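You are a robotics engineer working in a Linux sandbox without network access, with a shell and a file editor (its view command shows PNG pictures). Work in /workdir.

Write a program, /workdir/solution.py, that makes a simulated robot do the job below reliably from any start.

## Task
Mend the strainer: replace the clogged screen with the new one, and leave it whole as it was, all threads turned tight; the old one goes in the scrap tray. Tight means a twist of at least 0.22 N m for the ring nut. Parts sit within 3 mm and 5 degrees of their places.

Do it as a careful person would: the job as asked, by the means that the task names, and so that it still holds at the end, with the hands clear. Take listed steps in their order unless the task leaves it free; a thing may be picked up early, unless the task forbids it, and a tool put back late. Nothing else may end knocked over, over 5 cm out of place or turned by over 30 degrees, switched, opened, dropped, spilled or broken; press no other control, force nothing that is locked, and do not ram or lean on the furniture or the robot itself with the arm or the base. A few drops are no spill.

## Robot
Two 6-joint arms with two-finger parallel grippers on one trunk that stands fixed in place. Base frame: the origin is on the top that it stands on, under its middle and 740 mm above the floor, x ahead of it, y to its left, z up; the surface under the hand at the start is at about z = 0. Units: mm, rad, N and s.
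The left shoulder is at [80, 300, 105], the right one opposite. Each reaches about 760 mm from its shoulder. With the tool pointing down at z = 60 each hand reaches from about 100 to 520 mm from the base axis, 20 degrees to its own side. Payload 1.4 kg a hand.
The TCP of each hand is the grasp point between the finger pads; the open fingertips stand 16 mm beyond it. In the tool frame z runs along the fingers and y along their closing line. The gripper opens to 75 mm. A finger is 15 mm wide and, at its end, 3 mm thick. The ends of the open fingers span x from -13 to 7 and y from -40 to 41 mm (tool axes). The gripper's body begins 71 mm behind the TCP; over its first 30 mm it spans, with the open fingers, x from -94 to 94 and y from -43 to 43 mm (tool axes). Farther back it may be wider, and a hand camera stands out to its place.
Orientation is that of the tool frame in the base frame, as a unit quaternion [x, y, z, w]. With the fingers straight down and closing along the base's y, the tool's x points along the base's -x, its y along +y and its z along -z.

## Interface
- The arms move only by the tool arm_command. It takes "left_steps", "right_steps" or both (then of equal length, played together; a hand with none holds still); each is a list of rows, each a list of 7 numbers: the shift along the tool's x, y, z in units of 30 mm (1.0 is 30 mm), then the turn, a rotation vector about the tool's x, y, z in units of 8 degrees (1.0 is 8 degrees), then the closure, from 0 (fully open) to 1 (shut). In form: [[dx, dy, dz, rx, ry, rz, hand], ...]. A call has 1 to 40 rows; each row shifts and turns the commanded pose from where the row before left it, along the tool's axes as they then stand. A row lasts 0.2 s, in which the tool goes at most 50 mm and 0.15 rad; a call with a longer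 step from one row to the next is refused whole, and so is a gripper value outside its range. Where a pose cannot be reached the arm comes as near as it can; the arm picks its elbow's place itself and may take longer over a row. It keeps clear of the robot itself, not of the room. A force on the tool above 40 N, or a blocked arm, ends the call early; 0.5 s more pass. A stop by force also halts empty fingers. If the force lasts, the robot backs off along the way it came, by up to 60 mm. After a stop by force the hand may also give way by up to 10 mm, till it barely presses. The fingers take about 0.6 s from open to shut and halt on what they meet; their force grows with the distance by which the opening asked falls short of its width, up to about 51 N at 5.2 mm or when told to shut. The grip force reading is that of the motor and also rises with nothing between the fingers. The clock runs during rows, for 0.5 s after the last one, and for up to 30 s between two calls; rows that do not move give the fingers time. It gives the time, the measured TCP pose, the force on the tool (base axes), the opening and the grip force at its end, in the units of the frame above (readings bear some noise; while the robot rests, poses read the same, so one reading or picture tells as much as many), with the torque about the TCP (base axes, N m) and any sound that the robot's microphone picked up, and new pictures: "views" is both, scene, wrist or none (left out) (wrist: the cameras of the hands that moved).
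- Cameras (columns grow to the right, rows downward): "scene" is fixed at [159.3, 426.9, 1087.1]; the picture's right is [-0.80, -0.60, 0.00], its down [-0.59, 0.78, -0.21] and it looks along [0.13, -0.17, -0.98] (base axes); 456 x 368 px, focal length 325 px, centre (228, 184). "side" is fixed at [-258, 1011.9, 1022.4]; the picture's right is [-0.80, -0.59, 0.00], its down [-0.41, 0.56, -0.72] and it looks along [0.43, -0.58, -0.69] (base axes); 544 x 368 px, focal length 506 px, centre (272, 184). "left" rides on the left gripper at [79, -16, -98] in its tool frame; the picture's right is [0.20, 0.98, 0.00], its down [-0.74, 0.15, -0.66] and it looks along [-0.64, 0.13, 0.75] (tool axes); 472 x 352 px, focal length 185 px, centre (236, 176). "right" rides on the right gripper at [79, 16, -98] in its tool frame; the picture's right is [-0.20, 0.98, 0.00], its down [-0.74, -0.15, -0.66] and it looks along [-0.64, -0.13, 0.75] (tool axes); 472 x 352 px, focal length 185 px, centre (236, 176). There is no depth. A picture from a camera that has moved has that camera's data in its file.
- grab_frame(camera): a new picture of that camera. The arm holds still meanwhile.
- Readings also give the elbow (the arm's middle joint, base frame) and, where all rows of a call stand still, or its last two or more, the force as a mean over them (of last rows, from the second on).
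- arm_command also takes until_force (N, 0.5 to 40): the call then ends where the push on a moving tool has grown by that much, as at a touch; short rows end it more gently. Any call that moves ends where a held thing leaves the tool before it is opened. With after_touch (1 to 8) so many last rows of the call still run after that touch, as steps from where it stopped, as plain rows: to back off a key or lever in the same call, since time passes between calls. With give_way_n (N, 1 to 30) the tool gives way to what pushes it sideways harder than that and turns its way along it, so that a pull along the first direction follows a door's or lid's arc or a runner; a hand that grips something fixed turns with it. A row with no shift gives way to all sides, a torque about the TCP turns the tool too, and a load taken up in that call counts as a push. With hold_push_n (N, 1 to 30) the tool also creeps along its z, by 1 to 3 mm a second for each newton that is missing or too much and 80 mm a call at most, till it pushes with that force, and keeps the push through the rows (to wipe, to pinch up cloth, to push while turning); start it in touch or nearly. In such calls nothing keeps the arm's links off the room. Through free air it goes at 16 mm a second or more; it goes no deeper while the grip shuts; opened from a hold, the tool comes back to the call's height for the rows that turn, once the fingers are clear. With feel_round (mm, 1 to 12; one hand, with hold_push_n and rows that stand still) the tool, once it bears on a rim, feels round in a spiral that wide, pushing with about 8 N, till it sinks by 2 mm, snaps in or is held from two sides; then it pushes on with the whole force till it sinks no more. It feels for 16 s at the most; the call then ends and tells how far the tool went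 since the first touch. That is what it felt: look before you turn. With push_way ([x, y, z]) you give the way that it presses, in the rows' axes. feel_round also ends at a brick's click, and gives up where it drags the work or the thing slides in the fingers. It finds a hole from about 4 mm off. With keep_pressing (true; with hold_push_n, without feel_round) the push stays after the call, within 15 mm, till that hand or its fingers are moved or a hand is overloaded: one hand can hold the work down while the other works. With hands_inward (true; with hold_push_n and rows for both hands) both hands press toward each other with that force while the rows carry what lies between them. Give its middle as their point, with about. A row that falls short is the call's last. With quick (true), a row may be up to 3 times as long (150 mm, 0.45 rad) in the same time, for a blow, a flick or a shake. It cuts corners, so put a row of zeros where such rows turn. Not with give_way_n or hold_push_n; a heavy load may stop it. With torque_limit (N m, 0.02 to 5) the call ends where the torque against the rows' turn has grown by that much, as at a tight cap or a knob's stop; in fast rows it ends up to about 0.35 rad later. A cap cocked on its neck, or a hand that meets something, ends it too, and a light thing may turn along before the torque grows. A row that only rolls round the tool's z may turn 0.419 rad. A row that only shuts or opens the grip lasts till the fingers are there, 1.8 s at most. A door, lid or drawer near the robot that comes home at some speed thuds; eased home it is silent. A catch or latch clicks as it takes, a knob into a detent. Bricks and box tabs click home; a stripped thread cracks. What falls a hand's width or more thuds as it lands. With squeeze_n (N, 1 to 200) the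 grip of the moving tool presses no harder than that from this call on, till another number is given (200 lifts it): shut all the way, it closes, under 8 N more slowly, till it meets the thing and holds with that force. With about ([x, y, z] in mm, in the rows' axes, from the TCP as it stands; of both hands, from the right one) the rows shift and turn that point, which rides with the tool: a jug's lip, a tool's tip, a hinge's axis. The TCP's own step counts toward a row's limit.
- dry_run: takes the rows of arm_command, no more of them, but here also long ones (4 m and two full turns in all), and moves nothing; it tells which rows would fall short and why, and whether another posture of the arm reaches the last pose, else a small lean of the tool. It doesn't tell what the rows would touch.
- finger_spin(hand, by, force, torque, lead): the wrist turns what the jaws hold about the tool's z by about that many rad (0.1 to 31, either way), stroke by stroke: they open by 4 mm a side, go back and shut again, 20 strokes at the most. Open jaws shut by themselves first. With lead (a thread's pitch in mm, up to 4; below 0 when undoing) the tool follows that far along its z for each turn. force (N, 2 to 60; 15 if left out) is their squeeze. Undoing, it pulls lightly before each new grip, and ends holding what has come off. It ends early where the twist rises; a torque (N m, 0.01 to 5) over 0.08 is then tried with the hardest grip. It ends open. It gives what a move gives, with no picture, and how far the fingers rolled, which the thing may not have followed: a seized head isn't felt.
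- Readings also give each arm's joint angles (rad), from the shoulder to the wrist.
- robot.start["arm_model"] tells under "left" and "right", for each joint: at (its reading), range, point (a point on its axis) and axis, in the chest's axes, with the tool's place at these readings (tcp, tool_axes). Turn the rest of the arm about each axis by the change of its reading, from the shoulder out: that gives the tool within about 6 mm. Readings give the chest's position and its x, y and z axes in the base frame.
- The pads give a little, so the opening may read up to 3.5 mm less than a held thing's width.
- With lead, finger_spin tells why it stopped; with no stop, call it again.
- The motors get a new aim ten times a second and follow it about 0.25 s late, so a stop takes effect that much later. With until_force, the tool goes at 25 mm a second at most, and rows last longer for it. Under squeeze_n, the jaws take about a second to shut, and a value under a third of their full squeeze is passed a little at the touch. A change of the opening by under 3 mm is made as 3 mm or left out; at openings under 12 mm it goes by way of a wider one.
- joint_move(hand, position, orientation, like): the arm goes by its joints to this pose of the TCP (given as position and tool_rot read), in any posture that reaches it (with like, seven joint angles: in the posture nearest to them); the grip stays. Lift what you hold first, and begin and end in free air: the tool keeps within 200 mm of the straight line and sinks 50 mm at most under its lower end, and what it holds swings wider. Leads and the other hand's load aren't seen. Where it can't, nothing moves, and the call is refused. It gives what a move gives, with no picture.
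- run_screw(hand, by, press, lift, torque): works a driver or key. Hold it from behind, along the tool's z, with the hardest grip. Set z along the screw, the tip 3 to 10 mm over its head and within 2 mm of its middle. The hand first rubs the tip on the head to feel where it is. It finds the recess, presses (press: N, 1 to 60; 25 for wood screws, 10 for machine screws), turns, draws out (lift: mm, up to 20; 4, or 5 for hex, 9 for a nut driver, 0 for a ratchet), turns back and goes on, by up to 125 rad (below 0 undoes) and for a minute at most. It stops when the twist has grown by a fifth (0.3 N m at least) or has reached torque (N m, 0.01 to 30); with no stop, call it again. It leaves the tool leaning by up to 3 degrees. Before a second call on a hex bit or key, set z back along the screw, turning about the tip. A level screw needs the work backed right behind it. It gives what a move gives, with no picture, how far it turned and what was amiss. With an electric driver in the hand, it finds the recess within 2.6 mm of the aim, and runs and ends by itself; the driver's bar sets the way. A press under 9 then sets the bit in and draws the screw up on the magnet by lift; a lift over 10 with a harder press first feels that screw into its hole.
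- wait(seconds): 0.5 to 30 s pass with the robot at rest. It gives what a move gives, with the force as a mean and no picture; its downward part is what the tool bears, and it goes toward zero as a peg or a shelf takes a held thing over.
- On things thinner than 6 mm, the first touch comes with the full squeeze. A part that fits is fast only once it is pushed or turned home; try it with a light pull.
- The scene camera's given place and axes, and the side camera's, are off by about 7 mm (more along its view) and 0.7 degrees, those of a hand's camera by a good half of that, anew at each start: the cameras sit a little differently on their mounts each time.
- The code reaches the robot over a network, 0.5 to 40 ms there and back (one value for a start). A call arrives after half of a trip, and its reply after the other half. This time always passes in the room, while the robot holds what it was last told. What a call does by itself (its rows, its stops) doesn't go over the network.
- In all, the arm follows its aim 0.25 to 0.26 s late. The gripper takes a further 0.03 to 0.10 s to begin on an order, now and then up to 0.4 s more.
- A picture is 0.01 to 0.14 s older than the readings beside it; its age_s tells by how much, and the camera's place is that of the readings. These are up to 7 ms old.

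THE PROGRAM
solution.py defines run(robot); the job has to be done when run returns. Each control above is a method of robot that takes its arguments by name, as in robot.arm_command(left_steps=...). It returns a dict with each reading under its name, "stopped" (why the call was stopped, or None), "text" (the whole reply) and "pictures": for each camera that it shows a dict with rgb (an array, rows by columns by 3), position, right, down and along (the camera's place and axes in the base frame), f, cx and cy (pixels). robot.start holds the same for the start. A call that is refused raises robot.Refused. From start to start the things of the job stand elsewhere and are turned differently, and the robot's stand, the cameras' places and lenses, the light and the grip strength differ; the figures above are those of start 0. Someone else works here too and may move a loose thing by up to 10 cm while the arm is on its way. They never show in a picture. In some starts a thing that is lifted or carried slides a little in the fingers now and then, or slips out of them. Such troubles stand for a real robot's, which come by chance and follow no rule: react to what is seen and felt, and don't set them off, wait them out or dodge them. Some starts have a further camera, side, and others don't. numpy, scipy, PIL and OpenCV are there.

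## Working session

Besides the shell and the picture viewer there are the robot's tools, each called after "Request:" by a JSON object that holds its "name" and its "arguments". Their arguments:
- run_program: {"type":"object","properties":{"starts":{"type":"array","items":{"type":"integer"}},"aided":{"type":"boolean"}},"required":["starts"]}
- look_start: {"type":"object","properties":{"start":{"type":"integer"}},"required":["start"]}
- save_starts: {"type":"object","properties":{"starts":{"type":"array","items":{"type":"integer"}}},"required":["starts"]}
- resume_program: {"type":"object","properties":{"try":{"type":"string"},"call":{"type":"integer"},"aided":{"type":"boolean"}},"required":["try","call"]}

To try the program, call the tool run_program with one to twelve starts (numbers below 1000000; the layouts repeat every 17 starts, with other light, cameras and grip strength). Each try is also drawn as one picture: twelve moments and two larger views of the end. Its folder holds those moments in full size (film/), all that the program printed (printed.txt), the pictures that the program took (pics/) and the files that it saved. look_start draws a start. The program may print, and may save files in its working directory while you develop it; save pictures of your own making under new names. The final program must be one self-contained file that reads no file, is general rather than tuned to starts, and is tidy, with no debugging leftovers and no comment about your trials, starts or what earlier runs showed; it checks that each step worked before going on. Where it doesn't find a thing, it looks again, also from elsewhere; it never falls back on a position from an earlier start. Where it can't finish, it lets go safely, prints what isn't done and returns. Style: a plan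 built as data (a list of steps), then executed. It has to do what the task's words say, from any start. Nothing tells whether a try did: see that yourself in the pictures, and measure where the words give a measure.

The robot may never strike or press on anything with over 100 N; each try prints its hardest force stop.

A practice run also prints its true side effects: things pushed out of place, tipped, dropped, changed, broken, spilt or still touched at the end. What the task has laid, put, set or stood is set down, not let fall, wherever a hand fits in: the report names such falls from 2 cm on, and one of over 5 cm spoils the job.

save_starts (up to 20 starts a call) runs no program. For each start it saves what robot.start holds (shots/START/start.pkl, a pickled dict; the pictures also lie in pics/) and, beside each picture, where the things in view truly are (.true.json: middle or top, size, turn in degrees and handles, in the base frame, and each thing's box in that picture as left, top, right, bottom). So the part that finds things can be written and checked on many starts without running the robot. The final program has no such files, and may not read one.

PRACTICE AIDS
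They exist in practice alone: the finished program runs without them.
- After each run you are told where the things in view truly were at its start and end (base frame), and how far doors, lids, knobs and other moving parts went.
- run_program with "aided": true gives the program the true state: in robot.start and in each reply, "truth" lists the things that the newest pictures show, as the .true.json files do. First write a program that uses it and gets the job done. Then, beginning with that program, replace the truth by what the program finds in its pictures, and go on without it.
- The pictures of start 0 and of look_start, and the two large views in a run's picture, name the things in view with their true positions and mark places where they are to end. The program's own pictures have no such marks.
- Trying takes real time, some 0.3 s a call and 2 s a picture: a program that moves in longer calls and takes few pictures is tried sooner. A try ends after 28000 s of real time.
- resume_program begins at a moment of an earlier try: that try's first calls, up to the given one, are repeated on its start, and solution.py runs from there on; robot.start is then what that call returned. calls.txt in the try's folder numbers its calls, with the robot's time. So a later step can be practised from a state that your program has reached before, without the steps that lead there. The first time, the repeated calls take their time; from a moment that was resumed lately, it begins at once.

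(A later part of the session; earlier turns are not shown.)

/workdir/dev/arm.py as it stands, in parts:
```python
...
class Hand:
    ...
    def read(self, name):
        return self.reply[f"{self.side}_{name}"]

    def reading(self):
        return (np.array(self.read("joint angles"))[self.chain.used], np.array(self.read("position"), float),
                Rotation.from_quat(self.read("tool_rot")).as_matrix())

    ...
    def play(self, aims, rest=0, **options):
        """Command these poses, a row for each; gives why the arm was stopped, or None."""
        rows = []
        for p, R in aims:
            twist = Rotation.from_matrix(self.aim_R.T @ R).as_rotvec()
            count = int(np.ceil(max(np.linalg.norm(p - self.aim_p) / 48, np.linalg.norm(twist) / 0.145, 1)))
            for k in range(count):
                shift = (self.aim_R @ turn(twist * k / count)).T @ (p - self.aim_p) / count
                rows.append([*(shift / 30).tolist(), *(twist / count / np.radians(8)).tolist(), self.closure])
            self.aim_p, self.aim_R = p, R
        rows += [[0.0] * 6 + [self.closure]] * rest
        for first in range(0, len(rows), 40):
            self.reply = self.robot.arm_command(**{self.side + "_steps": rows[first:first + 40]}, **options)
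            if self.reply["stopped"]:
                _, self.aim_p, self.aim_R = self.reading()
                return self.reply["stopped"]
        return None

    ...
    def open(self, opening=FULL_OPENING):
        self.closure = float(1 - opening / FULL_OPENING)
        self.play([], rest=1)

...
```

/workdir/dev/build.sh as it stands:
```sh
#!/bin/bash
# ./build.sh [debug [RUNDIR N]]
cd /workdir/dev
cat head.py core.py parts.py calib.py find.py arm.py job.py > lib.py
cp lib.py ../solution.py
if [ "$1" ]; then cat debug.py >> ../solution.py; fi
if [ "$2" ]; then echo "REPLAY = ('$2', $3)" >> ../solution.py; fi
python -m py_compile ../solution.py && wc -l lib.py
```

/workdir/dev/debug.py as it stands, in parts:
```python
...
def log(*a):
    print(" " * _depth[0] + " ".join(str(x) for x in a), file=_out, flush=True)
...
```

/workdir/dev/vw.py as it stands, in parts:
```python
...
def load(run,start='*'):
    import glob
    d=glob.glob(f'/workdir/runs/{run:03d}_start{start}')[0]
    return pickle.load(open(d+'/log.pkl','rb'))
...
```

```bash
cd /workdir/dev; cat job.py
```

```text
# ---------------------------------------------------------------- the job

Place = namedtuple("Place", "kind foot axis")    # kind: strainer, table, tray, hand (then in the tool frame) or lost


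def lean_of(axis):
    """The lean at which a direction in the tool frame stands upright."""
    return np.arctan2(-axis[0], -axis[2])


class Job:
    LEANS = (0.35, 0.45, 0.25, 0.55, 0.15, 0.65, 0.75, 0.05)

    def __init__(self, robot):
        self.robot = robot
        self.hands = [Hand(robot, side) for side in ("left", "right")]
        self.hand = self.hands[0]
        self.centre = self.yaw = self.tray = self.tray_yaw = self.bare = self.parking = None
        self.places = {}

    # ------------------------------------------------------------ getting about

    def held(self):
        return next((part for part, place in self.places.items() if place.kind == "hand"), None)

    def obstacles(self, without=None):
        """What stands on the top, as upright cylinders: rows of x, y, radius and height."""
        if self.centre is None:
            return np.array([[0, 0, 0, 0.0]])
        pipe, along = turn(UP * self.yaw)[:, 0], turn(UP * self.tray_yaw)
        rows = [(self.centre, NUT_R, NECK_TOP)] + [(self.centre + s * pipe, 19, 46) for s in (-70, -45, 45, 70)]
        rows += [(self.tray + along @ [s, t, 0], 42, TRAY[2]) for s in (-55, 0, 55) for t in (-30, 30)]
        for part, (kind, foot, axis) in self.places.items():
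            if part is not without and kind not in ("hand", "lost"):
                rows += [(foot + axis * s, part.width / 2, foot[2] + axis[2] * s + (1 - axis[2]) * part.width / 2)
                         for s in np.linspace(0, part.length, 4)]
                if part is BOWL:
                    rows.append((foot, NUT_R, foot[2] + 22 + 7 * (1 - axis[2])))
        return np.array([[*c[:2], r, top] for c, r, top in rows])

    def body(self):
        """Points on the hand and on what it holds (tool frame)."""
        X, part = hand_points(self.hand.read("finger_gap")), self.held()
        if part is None:
            return X
        _, foot, axis = self.places[part]
        a = np.arange(8) * np.pi / 4
        ring = np.c_[np.cos(a), np.sin(a), 0 * a] @ frame_of(axis).T
        return np.vstack([X, foot - axis * part.hang + ring * (NUT_R if part is BOWL else part.width / 2),
                          foot + axis * part.length + ring * part.width / 2])

    @staticmethod
    def gaps(X, obstacles):
        """How far points lie beside the obstacles, and how far above them."""
        return np.linalg.norm(X[:, None, :2] - obstacles[:, :2], axis=-1) - obstacles[:, 2], X[:, 2:] - obstacles[:, 3]

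    def clearance(self, P, R, opening, without):
        X = P + hand_points(opening) @ R.T
        return np.maximum(*self.gaps(X, self.obstacles(without))).min()

    def check_hold(self):
        part = self.held()
        if part is not None and self.hand.read("finger_gap") < part.width - 8:
            P, _ = self.hand.pose()
            self.places[part] = Place("lost", P * LEVEL, UP)
            raise Trouble(f"the {part.name} slipped out of the fingers")

    def go(self, poses):
        stopped = self.hand.follow(poses)
        self.check_hold()
        if stopped:
            raise Trouble(f"the arm {stopped}")

    def move(self, P, R, step=25.0):
        self.go(self.hand.line(P, R, step))

    def travel(self, P, R):
        """Go to a pose, rising over whatever is in the way and keeping off the arm's own base."""
        hand, body, obstacles = self.hand, self.body(), self.obstacles()
        way = [hand.pose()] + hand.line(P, R)
        least = min(hand.radius(way[0][0]), hand.radius(P))
        way = [(p + (p - hand.chain.base) * LEVEL * max(0, least / hand.radius(p) - 1), r) for p, r in way]
        heights = []
        for p, r in way:
            beside, above = self.gaps(p + body @ r.T, obstacles)
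            heights.append(p[2] + np.max(20 - above[beside < 25], initial=0))
        heights = [max(heights[max(0, k - 1):k + 2]) for k in range(len(way))]
        upright = lambda p, r, low, high: [(p * LEVEL + UP * z, r) for z in np.linspace(low, high, int(abs(high - low) // 20) + 2)[1:]]
        self.go(upright(*way[0], way[0][0][2], heights[0]) + [(p * LEVEL + UP * z, r) for (p, r), z in zip(way[1:], heights[1:])]
                + upright(P, R, heights[-1], P[2]))

    def step_aside(self, hand, heading=1.75):
        """Draw a hand up and back, and swing it to its own side."""
        way = 1 if hand.side == "left" else -1
        P = hand.chain.base + turn(UP * way * heading) @ [200, 0, 200]
        working, self.hand = self.hand, hand
        try:
            here = hand.pose()[0]
            if self.centre is None and here[2] < 170:
                self.move(here * LEVEL + UP * 200 - 15 * unit((here - hand.chain.base) * LEVEL), hand.axes_at(here, 0.35))
            self.travel(P, hand.axes_at(P, 0.35))
        finally:
            self.hand = working

    # ------------------------------------------------------------ looking from above

    def overhead(self):
        view = View(self.robot.grab_frame(camera="scene")["pictures"]["scene"])
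        table = opened(Colours(view).table, 3)
        self.scene, self.bare = view, table if self.bare is None else self.bare | table
        return view

    def overheads(self):
        """Overhead views, with the arm out of the way in one place after another."""
        yield self.overhead()
        for heading in (1.75, -1.0, 0.5):
            self.step_aside(self.hand, heading)
            yield self.overhead()

    def patches(self, view, part):
        """Where the overhead view has the part's colour on the table top, largest patch first."""
        scale = view.f / view.t[2]
        size = int(60 * scale) | 1
        top = cv2.morphologyEx(self.bare.astype(np.uint8), cv2.MORPH_CLOSE, cv2.getStructuringElement(cv2.MORPH_ELLIPSE, (size, size)))
        mask = getattr(Colours(view), part.colour) & (top > 0)
        return [view.at_height(uv, 10 if part is BOWL else 60) * LEVEL for uv in blobs(mask, 40 * scale ** 2)]

    def survey(self):
        self.overhead()
        for hand in self.hands:
            self.step_aside(hand)
        strainer, tray, screen = (0,), (0,), None
        for view in self.overheads():
            strainer = max(strainer, find_strainer(view), key=lambda found: found[0])
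            tray = max(tray, find_tray(view), key=lambda found: found[0])
            screen = next(iter(self.patches(view, NEW_SCREEN)), screen)
            if strainer[0] > 1.6 and tray[0] > 0.8 and screen is not None:
                break
        if strainer[0] < 1.35 or tray[0] < 0.5 or screen is None:
            raise Trouble("the overhead camera doesn't show the strainer, the tray and the new screen")
        (_, self.centre, self.yaw), (_, self.tray, self.tray_yaw) = strainer, tray
        self.hand = min(self.hands, key=lambda hand: hand.radius(self.centre))
        self.places = {part: Place("strainer", self.centre + UP * part.seat, UP) for part in (BOWL, OLD_SCREEN)}
        self.places[NEW_SCREEN] = Place("table", screen, UP)

    def keep_track(self):
        """Note loose things that have been moved, as far as the arm lets them be seen."""
        view = self.overhead()
        score, tray, yaw = find_tray(view, self.tray)
        if score > 0.8:
            self.tray, self.tray_yaw = tray, yaw
        for part in (NEW_SCREEN, BOWL):
            kind, foot, axis = self.places[part]
            seen = sorted(self.patches(view, part), key=lambda p: np.linalg.norm(p - foot))
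            if kind == "table" and seen and 30 < np.linalg.norm(seen[0] - foot) < 140:
                self.places[part] = Place(kind, seen[0], axis)

    # ------------------------------------------------------------ looking from the hand

    def sight(self, nut_top=None, view=None, start=None):
        """Look at the strainer and learn from it where the hand truly is; gives the view, or None."""
        hand, calibration = self.hand, self.hand.calibration
        view = view or hand.look()
        height = 131 if any(place.kind == "strainer" for place in self.places.values()) else NECK_TOP
        doubt = 4 * calibration.doubt(*hand.reading())
        for reaches in ((8, 4, 2), (14, 9, 5, 3, 2))[start is not None:]:
            nudge, information, agree = fit_camera(view, self.centre, self.yaw, height, nut_top, doubt, reaches, start)
            count, share = agree.get("plate", (0, 0))
            if count >= 25 and share > 0.7:
                calibration.learn(*hand.reading(), *view.nudged(nudge), information)
                return hand.placed(view.picture)
        return None

    def first_sight(self):
        """Find the camera's place from the fingers, then the strainer from its red nut."""
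        hand, calibration = self.hand, self.hand.calibration
        picture = hand.look().picture
        mount, share = fit_mount(View(picture, calibration.mount_R, calibration.mount_t), hand.side, hand.read("finger_gap"))
        if share > 0.5:
            calibration.mount_t = mount
        view = hand.placed(picture)
        nut = self.centre + UP * (NUT_TOP - 10)
        for uv in sorted(blobs(Colours(view).red, 150), key=lambda uv: np.linalg.norm(uv - view.project(nut)))[:2]:
            start = np.r_[200 * np.cross(unit(view.rays(uv)), unit(nut - view.t)), 0, 0, 0]
            if self.sight(NUT_TOP, view, start):
                return True
        return False

    def calibrate(self):
        hand = self.hand
        outward = unit((self.centre - hand.chain.base) * LEVEL)
        for back, roll in ((45, 0), (25, 0.5), (25, -0.5)):
            if not hand.calibration.views:
                self.travel(self.centre - min(back, hand.radius(self.centre) - 160) * outward + UP * 205, hand.axes_at(self.centre, 0.35, roll))
                self.first_sight()
        if not hand.calibration.views:
            raise Trouble("the hand's camera doesn't find the strainer")
        for roll in (0.7, -0.7, 0):
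            R = hand.axes_at(self.centre, 0.2, roll)
            self.move(self.centre + 15 * R[:, 0] * LEVEL + UP * 172, R)
            self.sight(NUT_TOP)
        if len(hand.calibration.views) < 3:
            raise Trouble("too few views of the strainer's plate")

    def seated_height(self, part):
        """Height of the foot of a part's outline in the strainer, or None if it isn't seen there."""
        view = self.sight() or self.hand.look()
        prior = lambda foot, axis: np.r_[(foot - self.centre - UP * part.seat) / [0.3, 0.3, 30], (axis - UP) / 0.005]
        fits = [fit_part(view, part.colour, part.profiles[-1:], self.centre + UP * (part.seat + rise), UP, prior, (5, 3, 2))
                for rise in (-6, 0, 6, 12, 20)]
        foot, _, (_, share) = max(fits, key=lambda fit: fit[2][0])
        return foot[2] if share > 0.5 and np.linalg.norm((foot - self.centre)[:2]) < 3.5 else None

    def spot(self, part):
        """Measure a part that stands on the top near its known place; gives whether it was seen."""
        view, known = self.hand.look(), self.places[part].foot
        top = part.profiles[-1][-1][1]
        guesses = [known] + [view.at_height(uv, top - 6) * LEVEL for uv in blobs(opened(getattr(Colours(view), part.colour), 3), 60)]
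        best = 0.55
        for guess in guesses:
            if np.linalg.norm(guess - known) < 130:
                prior = lambda foot, axis: np.r_[(foot - guess * LEVEL) / [30, 30, 1.5], (axis - UP) / 0.01]
                foot, axis, (count, share) = fit_part(view, part.colour, part.profiles, guess, UP, prior, (12, 7, 4, 2))
                if share > best and count > 25 and abs(foot[2]) < 12 and axis[2] > 0.98:
                    best, self.places[part] = share, Place("table", foot, UP)
        return best > 0.55

    def measure_hold(self, view):
        """Where the held part sits in the fingers now."""
        part = self.held()
        _, foot, axis = self.places[part]
        P, R = self.hand.pose()
        view = View(view.picture, R.T @ view.R, R.T @ (view.t - P))
        foot = foot - axis * part.hang
        reach, offset = -foot @ axis, np.cross(foot, axis)[1]

        def prior(f, a):
            return np.array([f[1] / 0.7, a[1] / 0.01, (np.cross(f, a)[1] - offset) / 1.0,
                             (-f @ a - reach) / 3, np.cross(a, axis)[1] / 0.05])

        fits = []
        for tilt, slide in ((0, 0), (0, 8), (0.15, 0), (-0.15, 0), (0.15, 10), (-0.15, 10), (0, 16), (0.3, 5), (-0.3, 5)):
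            swing = turn([0, tilt, 0])
            fits.append(fit_part(view, part.colour, part.profiles, swing @ (foot - slide * axis), swing @ axis, prior))
            if fits[-1][2][1] > 0.7:
                break
        foot, axis, (_, share) = max(fits, key=lambda fit: fit[2][1])
        if share < 0.4:
            raise Trouble(f"the {part.name} can't be made out in the fingers")
        self.places[part] = Place("hand", foot + axis * part.hang, axis)

    # ------------------------------------------------------------ the nut

    def nut_pose(self, top, roll):
        return self.centre + UP * (top - 3), self.hand.axes_at(self.centre, 0, roll)

    def stroke(self, top, rise, start, end, **options):
        count = int(np.ceil(abs(end - start) / 0.125))
        return self.hand.follow([self.nut_pose(top + rise * k, start + (end - start) * k)
                                 for k in np.arange(1, count + 1) / count], **options)

    def come_over_strainer(self):
        self.travel(self.centre + UP * 165, self.hand.axes_at(self.centre, 0.25))

    def reach_nut(self, top, roll):
        self.move(self.centre + UP * 112, self.hand.axes_at(self.centre, 0.1))
        self.sight()
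        self.move(*self.nut_pose(top, roll))
        self.hand.settle(*self.nut_pose(top, roll), within=1.5)

    def grip_nut(self, squeeze):
        if abs(self.hand.shut(squeeze) - 2 * NUT_R) > 4.5:
            raise Trouble("the fingers didn't close on the nut")

    def leave_nut(self):
        self.hand.open()
        self.move(self.centre + UP * 112, self.hand.axes_at(self.centre, 0.1))
        self.move(self.centre + UP * 160, self.hand.axes_at(self.centre, 0.25))

    def nut_top(self):
        foot = self.seated_height(BOWL)
        if foot is None:
            raise Trouble("the nut isn't seen on the strainer")
        return foot + NUT_H

    def twist(self):
        """The torque that resists tightening."""
        return self.hand.read("ft_torque")[2]

    def nut_lifts(self):
        low = self.hand.pose()[0][2]
        self.hand.nudge(UP * 13)
        risen = self.hand.pose()[0][2] - low
        self.hand.nudge(UP * -13)
        return risen > 3.5

    def undo_nut(self):
        self.keep_track()
        self.come_over_strainer()
        top, rise, squeeze = self.nut_top(), PITCH * SWING / np.pi, 50
        self.reach_nut(top, -SWING)
        for _ in range(16):
            self.grip_nut(squeeze)
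            self.stroke(top, rise, -SWING, SWING)
            top, squeeze = min(top + rise, NUT_LOOSE), 50 if self.twist() < -0.3 else 25
            if top > NUT_LOOSE - 1.2 and self.nut_lifts():
                return self.leave_nut()
            self.hand.open()
            self.stroke(top, 0, SWING, -SWING, rest=0)
        raise Trouble("the nut doesn't come off its thread")

    def snug(self, friction):
        """Turn on in small steps; gives whether the nut holds against the full twist."""
        for _ in range(12):
            P, R = self.hand.pose()
            roll = turn_between(R, self.hand.axes_at(self.centre, 0))[2]
            if roll < -SWING - 0.45:
                break
            self.hand.nudge(np.zeros(3), UP * -0.035, rest=2, squeeze_n=40)
            if self.twist() - friction > TIGHT:
                self.hand.play([], rest=2)
                if self.twist() - friction > TIGHT:
                    return True
        return False

    def tighten_nut(self):
        self.come_over_strainer()
        top, rise, free = self.nut_top(), PITCH * SWING / np.pi, []
        self.reach_nut(top, SWING)
        for _ in range(16):
            self.grip_nut(22)
            stopped = self.stroke(top - 2, -rise, SWING, -SWING, torque_limit=0.25)
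            friction = float(np.median(free)) if free else 0.1
            if stopped or self.twist() > friction + 0.15:
                if self.snug(max(friction, 0)):
                    break
            else:
                free.append(self.twist())
            top = max(top - rise, NUT_TOP)
            self.hand.open()
            self.move(*self.nut_pose(top, SWING))
        else:
            raise Trouble("the nut doesn't get tight")
        self.leave_nut()
        if self.nut_top() > NUT_TOP + 2.5:
            self.undo_nut()
            raise Trouble("the nut bound before it was home")

    # ------------------------------------------------------------ taking parts

    def holding_pose(self, foot, roll=0.0):
        """The pose that has the held part upright with its foot at a point."""
        _, offset, axis = self.places[self.held()]
        R = self.hand.axes_at(foot, lean_of(axis), roll)
        return foot - R @ offset, R

    def can_serve(self, foot, part, lean, rise, roll=0.0):
        """Whether the hand reaches a standing part, from this far above it too."""
        R = self.hand.axes_at(foot, lean, roll)
        return all(self.hand.reaches(foot + UP * (part.grip + z), R) for z in (0, rise))

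    def choose_grip(self, part, foot, goal):
        """Lean and roll with which the hand has room at the part, and reaches the goal as well."""
        choices = []
        for roll in (0, 0.4, -0.4, 0.8, -0.8, 1.2, -1.2):
            for lean in self.LEANS:
                room = self.clearance(foot + UP * part.grip, self.hand.axes_at(foot, lean, roll), FULL_OPENING, part)
                choices.append((-min(room, 15), len(choices), lean, roll))
        serves = {}
        for _, _, lean, roll in sorted(choices):
            if lean not in serves:
                serves[lean] = self.can_serve(goal, part, lean, 90 if part is BOWL else 62)
            if serves[lean] and self.can_serve(foot, part, lean, 90 if part is BOWL else 62, roll):
                return lean, roll
        raise Trouble(f"the {part.name} is out of reach")

    def close_on(self, part):
        _, foot, axis = self.places[part]
        if abs(self.hand.shut(25) - part.width + 1) > 3.5:
            raise Trouble(f"the fingers didn't close on the {part.name}")
        P, R = self.hand.pose()
        self.places[part] = Place("hand", (foot - P) @ R * [1, 0, 1], unit(axis @ R * [1, 0, 1]))

    def take_out(self, part, goal):
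        foot = self.places[part].foot
        lean, roll = self.choose_grip(part, foot, goal)
        P, R = foot + UP * part.grip, self.hand.axes_at(foot, lean, roll)
        self.travel(self.centre + UP * 160, R)
        self.sight()
        self.move(P, R)
        self.hand.settle(P, R)
        self.close_on(part)
        self.move(P + UP * 24, R, step=4)
        for _ in range(4):
            if self.hand.pose()[0][2] > P[2] + 9:
                return self.move(P + UP * (90 if part is BOWL else 45), R, step=10)
            self.hand.nudge(UP * 6)
            self.check_hold()
        self.move(P, R)
        self.places[part] = Place("strainer", foot, UP)
        raise Trouble(f"the {part.name} is stuck in the strainer")

    def search(self, part):
        """Find a part that isn't where it was."""
        last = self.places[part].foot
        self.places[part] = Place("lost", last, UP)
        for view in self.overheads():
            seen = self.patches(view, part)
            if seen:
                self.places[part] = Place("table", min(seen, key=lambda p: np.linalg.norm(p - last)), UP)
                return
        raise Trouble(f"the {part.name} is nowhere to be seen")

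    def pick_up(self, part, goal):
        for _ in range(4):
            if self.places[part].kind == "lost":
                self.search(part)
            foot = self.places[part].foot * LEVEL
            lean, roll = self.choose_grip(part, foot, goal)
            R = self.hand.axes_at(foot, lean, roll)
            self.travel(foot + UP * (part.grip + 75), R)
            for rise, slack in ((42, 30), (0, 12), (0, 6)):
                if not self.spot(part):
                    self.places[part] = Place("lost", foot, UP)
                    break
                moved, foot = np.linalg.norm((self.places[part].foot - foot)[:2]), self.places[part].foot
                if moved > slack:
                    break
                P = foot + UP * (part.grip + rise)
                if slack > 6:
                    self.move(P, R)
                if not rise:
                    self.hand.settle(P, R, within=1.5)
            else:
                self.close_on(part)
                return self.move(P + UP * 30, R, step=10)
            self.withdraw()
        raise Trouble(f"the {part.name} isn't where it was seen")

    # ------------------------------------------------------------ setting parts down

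    def foot_height(self):
        P, R = self.hand.pose()
        return (P + R @ self.places[self.held()].foot)[2]

    def lower(self, foot, roll=0.0):
        """Lower the held part over a point till it bears on something; gives the height of its foot."""
        P, _ = self.holding_pose(foot, roll)
        heights, steered = [self.foot_height()], np.zeros(3)
        while heights[-1] > foot[2] - 12 and len(heights) < 30:
            if len(heights) > 3 and heights[-3] - heights[-1] < 3:
                return heights[-1]
            steer = np.clip(steered + 0.6 * (P - self.hand.pose()[0]) * LEVEL, -4, 4) - steered
            steered += steer
            self.hand.nudge(steer - UP * 4)
            self.check_hold()
            heights.append(self.foot_height())
        raise Trouble(f"the {self.held().name} met nothing to stand on")

    def release(self, kind, opening=FULL_OPENING):
        part = self.held()
        P, R = self.hand.pose()
        _, foot, _ = self.places[part]
        self.hand.nudge(UP * np.clip((self.hand.reading()[1] - self.hand.aim_p)[2] - 1, 0, 25), rest=0)
        self.check_hold()
        self.places[part] = Place(kind, self.centre + UP * part.seat if kind == "strainer" else (P + R @ foot) * LEVEL, UP)
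        self.hand.open(opening)
        self.move(P + UP * (part.length - part.grip + 35), R, step=12)

    def withdraw(self):
        """Open the empty hand and lift it clear."""
        if self.hand.closure:
            self.hand.open()
        P, R = self.hand.pose()
        beside, above = self.gaps(P + self.body() @ R.T, self.obstacles())
        rise = max(np.max(20 - above[beside < 25], initial=0), 120 - P[2])
        if rise > 0:
            self.hand.follow(self.hand.line(P + UP * rise, R, 15))

    def free_place(self, part, leans):
        """A bare place on the top near the strainer, with room for the hand."""
        X, bare = flatten(self.scene, self.bare, self.centre, 0, 420, 10)
        room = cv2.distanceTransform((bare > 0.5).astype(np.uint8), cv2.DIST_L2, 5).ravel() * 10
        X = X.reshape(-1, 3)
        apart = self.gaps(X, self.obstacles(part))[0].min(1)
        cost = (np.linalg.norm(X - self.centre, axis=1) + 0.5 * np.abs(self.hand.radius(X) - 300)
                - 3 * np.minimum(room, 90) - 3 * np.minimum(apart, 110))
        usable = np.flatnonzero((room > 45) & (apart > 55) & (np.abs(self.hand.radius(X) - 310) < 130))
        for foot in X[usable[np.argsort(cost[usable])]]:
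            for lean in leans:
                if (self.clearance(foot + UP * part.grip, self.hand.axes_at(foot, lean), FULL_OPENING, part) > 25
                        and self.can_serve(foot, part, lean, 80)):
                    return foot
        raise Trouble("there is no free place on the top")

    def tray_place(self):
        """A place well inside the tray, on the arm's side."""
        axes = turn(UP * self.tray_yaw)
        inward = np.clip(self.hand.radius(self.tray) - 400, 0, 60) * unit((self.hand.chain.base - self.tray) * LEVEL)
        return self.tray + axes @ np.clip(inward @ axes, [-35, -12, 0], [35, 12, 0]) + UP * 4

    def park(self, part):
        foot = self.free_place(part, [lean_of(self.places[part].axis)])
        self.travel(*self.holding_pose(foot + UP * 40))
        self.measure_hold(self.hand.look())
        self.move(*self.holding_pose(foot + UP * 18))
        self.lower(foot)
        self.release("table")

    def discard(self, part):
        for _ in range(3):
            foot = self.tray_place()
            self.travel(*self.holding_pose(foot + UP * 60))
            expected = self.tray
            self.keep_track()
            score, tray, yaw = find_tray(self.hand.look(), self.tray)
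            if score > 0.75 and np.linalg.norm(tray - expected) > 25:
                self.tray, self.tray_yaw = tray, yaw
            if np.linalg.norm(self.tray - expected) < 15:
                break
        self.move(*self.holding_pose(foot + UP * 26))
        if self.lower(foot) > 22:
            raise Trouble(f"the {part.name} didn't reach the floor of the tray")
        self.release("tray", 55)

    def aim_at_seat(self, height):
        self.measure_hold(self.sight() or self.hand.look())
        self.hand.settle(*self.holding_pose(self.centre + UP * height))

    def fit(self, part):
        heights = (140, 78) if part is BOWL else (85, 68)
        self.travel(*self.holding_pose(self.centre + UP * heights[0]))
        self.aim_at_seat(heights[0])
        for offset in ((0, 0), (0, 0), (2.5, 0), (-2.5, 0), (0, 2.5), (0, -2.5)):
            self.move(*self.holding_pose(self.centre + UP * heights[1]), step=8)
            self.aim_at_seat(heights[1])
            self.lower(self.centre + [*offset, part.seat])
            self.hand.nudge(UP * -8)
            self.check_hold()
            if self.foot_height() < part.seat + 4.5:
                break
        else:
            self.move(*self.holding_pose(self.centre + UP * heights[0]), step=8)
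            raise Trouble(f"the {part.name} doesn't go home")
        self.release("strainer")
        self.come_over_strainer()
        height = self.seated_height(part)
        if height is None or abs(height - (NUT_LOOSE - NUT_H if part is BOWL else part.seat)) > 3:
            raise Trouble(f"the {part.name} doesn't sit in its place")

    # ------------------------------------------------------------ the steps

    def bring(self, part, goal):
        if self.held() is None:
            self.keep_track()
            target = {"table": lambda: self.free_place(part, self.LEANS[:3]), "tray": self.tray_place,
                      "strainer": lambda: self.centre + UP * part.seat}[goal]()
            (self.take_out if self.places[part].kind == "strainer" else self.pick_up)(part, target)
        {"table": self.park, "tray": self.discard, "strainer": self.fit}[goal](part)

    def stand_clear(self):
        self.step_aside(self.hand)

    def recover(self):
        """After a trouble: set down what is held, and lift the hand clear."""
        try:
            self.check_hold()
            if self.held() is not None:
                self.park(self.held())
        except Trouble as trouble:
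            print(trouble)
        if self.held() is None:
            self.withdraw()


PLAN = [
    ("find the strainer, the tray and the new screen", Job.survey, ()),
    ("measure the arm against the strainer", Job.calibrate, ()),
    ("undo the ring nut", Job.undo_nut, ()),
    ("set the bowl and its nut aside", Job.bring, (BOWL, "table")),
    ("put the clogged screen in the scrap tray", Job.bring, (OLD_SCREEN, "tray")),
    ("fit the new screen", Job.bring, (NEW_SCREEN, "strainer")),
    ("put the bowl and its nut back", Job.bring, (BOWL, "strainer")),
    ("turn the ring nut tight", Job.tighten_nut, ()),
    ("take the hand away", Job.stand_clear, ()),
]
ATTEMPTS = 4


def run(robot):
    job = Job(robot)
    for index, (name, step, arguments) in enumerate(PLAN):
        for _ in range(ATTEMPTS):
            try:
                step(job, *arguments)
                break
            except (Trouble, robot.Refused) as trouble:
                print(f"{name}: {trouble}")
                job.recover()
        else:
            print("Not done:", "; ".join(later for later, _, _ in PLAN[index:]))
            return
    print("The strainer is mended.")
```

```bash
cd /workdir/dev; grep -rh "out of reach" ../runs/*/log.txt ../runs/*/printed.txt 2>/dev/null | head -5; cat vw.py; python - <<'E'
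import pickle
s,L=pickle.load(open('/workdir/runs/006_start2/log.pkl','rb'))
for l in L:
    r=l[3]
    if 'reach' in r['text']: print(r['text']); break
E
```

```text
99 move 165.3 P [ 248.6 -153.8  130.4] z [  7.6 -17.9] lag [-1.6 26.8 -0.8] F [-2.6, 7.0, -3.5] Tz 0.03 gap 27.0 24.4 left hand out of reach, approached as far as the arm can: row 9 (row 9: the arm would meet the other arm; short by 5.0 mm and 0.0 rad) 
99 move 165.3 P [ 248.6 -153.8  130.4] z [  7.6 -17.9] lag [-1.6 26.8 -0.8] F [-2.6, 7.0, -3.5] Tz 0.03 gap 27.0 24.4 left hand out of reach, approached as far as the arm can: row 9 (row 9: the arm would meet the other arm; short by 5.0 mm and 0.0 rad) 
99 move 165.3 P [ 248.6 -153.8  130.4] z [  7.6 -17.9] lag [-1.6 26.8 -0.8] F [-2.6, 7.0, -3.5] Tz 0.03 gap 27.0 24.4 left hand out of reach, approached as far as the arm can: row 9 (row 9: the arm would meet the other arm; short by 5.0 mm and 0.0 rad) 
99 move 165.3 P [ 248.6 -153.8  130.4] z [  7.6 -17.9] lag [-1.6 26.8 -0.8] F [-2.6, 7.0, -3.5] Tz 0.03 gap 27.0 24.4 left hand out of reach, approached as far as the arm can: row 9 (row 9: the arm would meet the other arm; short by 5.0 mm and 0.0 rad) 
import pickle,cv2,numpy as np
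def load(run,start='*'):
    import glob
    d=glob.glob(f'/workdir/runs/{run:03d}_start{start}')[0]
    return pickle.load(open(d+'/log.pkl','rb'))
def proj(p,X):
    X=np.atleast_2d(X)-p['position']
    z=X@p['along']
    return np.c_[p['cx']+p['f']*(X@p['right'])/z, p['cy']+p['f']*(X@p['down'])/z]
def circ(c,r,z,n=48):
    a=np.linspace(0,2*np.pi,n)
    return np.c_[c[0]+r*np.cos(a),c[1]+r*np.sin(a),np.full(n,z)]
def big(rgb,k=2,gamma=1.0):
    im=cv2.resize(np.ascontiguousarray(rgb[...,::-1]),None,fx=k,fy=k,interpolation=cv2.INTER_CUBIC)
    if gamma!=1: im=(255*(im/255.)**gamma).astype(np.uint8)
    return im
def poly(im,uv,k,col,closed=False):
    cv2.polylines(im,[np.round((uv*k-0.5)*16).astype(np.int32)],closed,col,1,cv2.LINE_AA,4)
def grid(ims,w):
    ims=list(ims)
    h=max(i.shape[0] for i in ims); ww=max(i.shape[1] for i in ims)
    ims=[cv2.copyMakeBorder(i,0,h-i.shape[0],0,ww-i.shape[1],cv2.BORDER_CONSTANT) for i in ims]
    while len(ims)%w: ims.append(np.zeros_like(ims[0]))
    return np.vstack([np.hstack(ims[i:i+w]) for i in range(0,len(ims),w)])
def back(p,uv,z):
    uv=np.atleast_2d(uv).astype(float)
    d=p['along']+np.outer((uv[:,0]-p['cx'])/p['f'],p['right'])+np.outer((uv[:,1]-p['cy'])/p['f'],p['down'])
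    t=(z-p['position'][2])/d[:,2]
    return p['position']+d*t[:,None]
def shot(s):
    import json
    return pickle.load(open(f'/workdir/shots/{s}/start.pkl','rb'))
def true(s):
    import json
    return {o['name']:o for o in json.load(open(f'/workdir/shots/{s}/pics/000_scene.true.json'))['things'] if 'centre' in o}
def ortho(p,c,z,half=120,res=0.5,yaw=0):
    g=np.arange(-half,half,res)+res/2
    U,V=np.meshgrid(g,g)
    ca,sa=np.cos(yaw),np.sin(yaw)
    X=np.c_[(c[0]+ca*U+sa*V).ravel(),(c[1]+sa*U-ca*V).ravel(),np.full(U.size,z)]
    uv=proj(p,X).astype(np.float32)-0.5
    return cv2.remap(np.ascontiguousarray(p['rgb'][...,::-1]),uv[:,0].reshape(U.shape),uv[:,1].reshape(U.shape),cv2.INTER_CUBIC)
clock: 165.3
left_position: [235.4, -162.0, 155.1]
left_tool_rot: [0.524, 0.822, -0.149, 0.164]
left_force: [-2.6, 7.0, -3.5]
left_ft_torque: [-0.05, -0.03, 0.03]
left_finger_gap: 27.0
left_finger_force: 24.4
left_joint angles: [1.185, 0.719, 0.0, 0.738, 1.239, 1.52, 0.061]
left_elbow: [133.0, 120.0, 304.0]
left hand out of reach, approached as far as the arm can: row 9 (row 9: the arm would meet the other arm; short by 5.0 mm and 0.0 rad)
right_position: [398.1, -296.0, 121.2]
right_tool_rot: [-0.002, 1.0, 0.003, -0.011]
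right_force: [-0.4, -0.1, 0.5]
right_ft_torque: [0.01, -0.03, 0.0]
right_finger_gap: 75.1
right_finger_force: 0.0
right_joint angles: [0.009, 0.454, 0.0, 1.286, 1.422, 1.566, 0.005]
right_elbow: [196.1, -299.1, 341.9]
left joints allow a turn about the tool's z of: [0.0, -1.92]
chest position: [0.2, 0.2, 105.0]
chest axes: [[1.0, 0.0, 0.0], [0.0, 1.0, 0.0], [0.0, 0.0, 1.0]]
```

```bash
cd /workdir/dev; python - <<'E'
import re
s=open('arm.py').read()
s=s.replace('''            if self.reply["stopped"]:
                _, self.aim_p, self.aim_R = self.reading()
                return self.reply["stopped"]
''','''            stopped = self.reply["stopped"] or ("fell short" if "out of reach" in self.reply["text"] else None)
            if stopped:
                _, self.aim_p, self.aim_R = self.reading()
                return stopped
''')
open('arm.py','w').write(s)
E
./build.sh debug
```

```text
1216 lib.py
```

Request:
{"name": "run_program", "arguments": {"starts": [2], "aided": true}}

```text
start 2: the program ran to its end; ended at 373 s after 216 calls; force stops 0; side effects: none; picture: runs/012_start2/film.png
truly, at the start (base frame, mm): screen middle [285.0, 219.0, 39.0], turned -17.0 degrees; strainer bowl middle [250.0, 50.0, 93.0], turned -90.0 degrees; ring nut middle [250.0, 50.0, 62.0], turned -90.0 degrees; clogged screen middle [250.0, 50.0, 83.0], turned -90.0 degrees; scrap tray top [250.0, -220.0, 4.0], turned -90.0 degrees; scrap tray middle [250.0, -220.0, 20.0], turned -90.0 degrees; leaflet middle [554.0, 55.0, 133.0], turned -94.0 degrees
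truly, at the end (base frame, mm): screen middle [250.0, 50.0, 83.0], turned -49.0 degrees; strainer bowl middle [250.0, 50.0, 93.0], turned -91.0 degrees; ring nut middle [250.0, 50.0, 62.0], turned -85.0 degrees; clogged screen middle [238.0, -181.0, 43.0], turned -107.0 degrees; scrap tray top [250.0, -220.0, 4.0], turned -90.0 degrees; scrap tray middle [250.0, -220.0, 20.0], turned -90.0 degrees
The strainer is mended.
```

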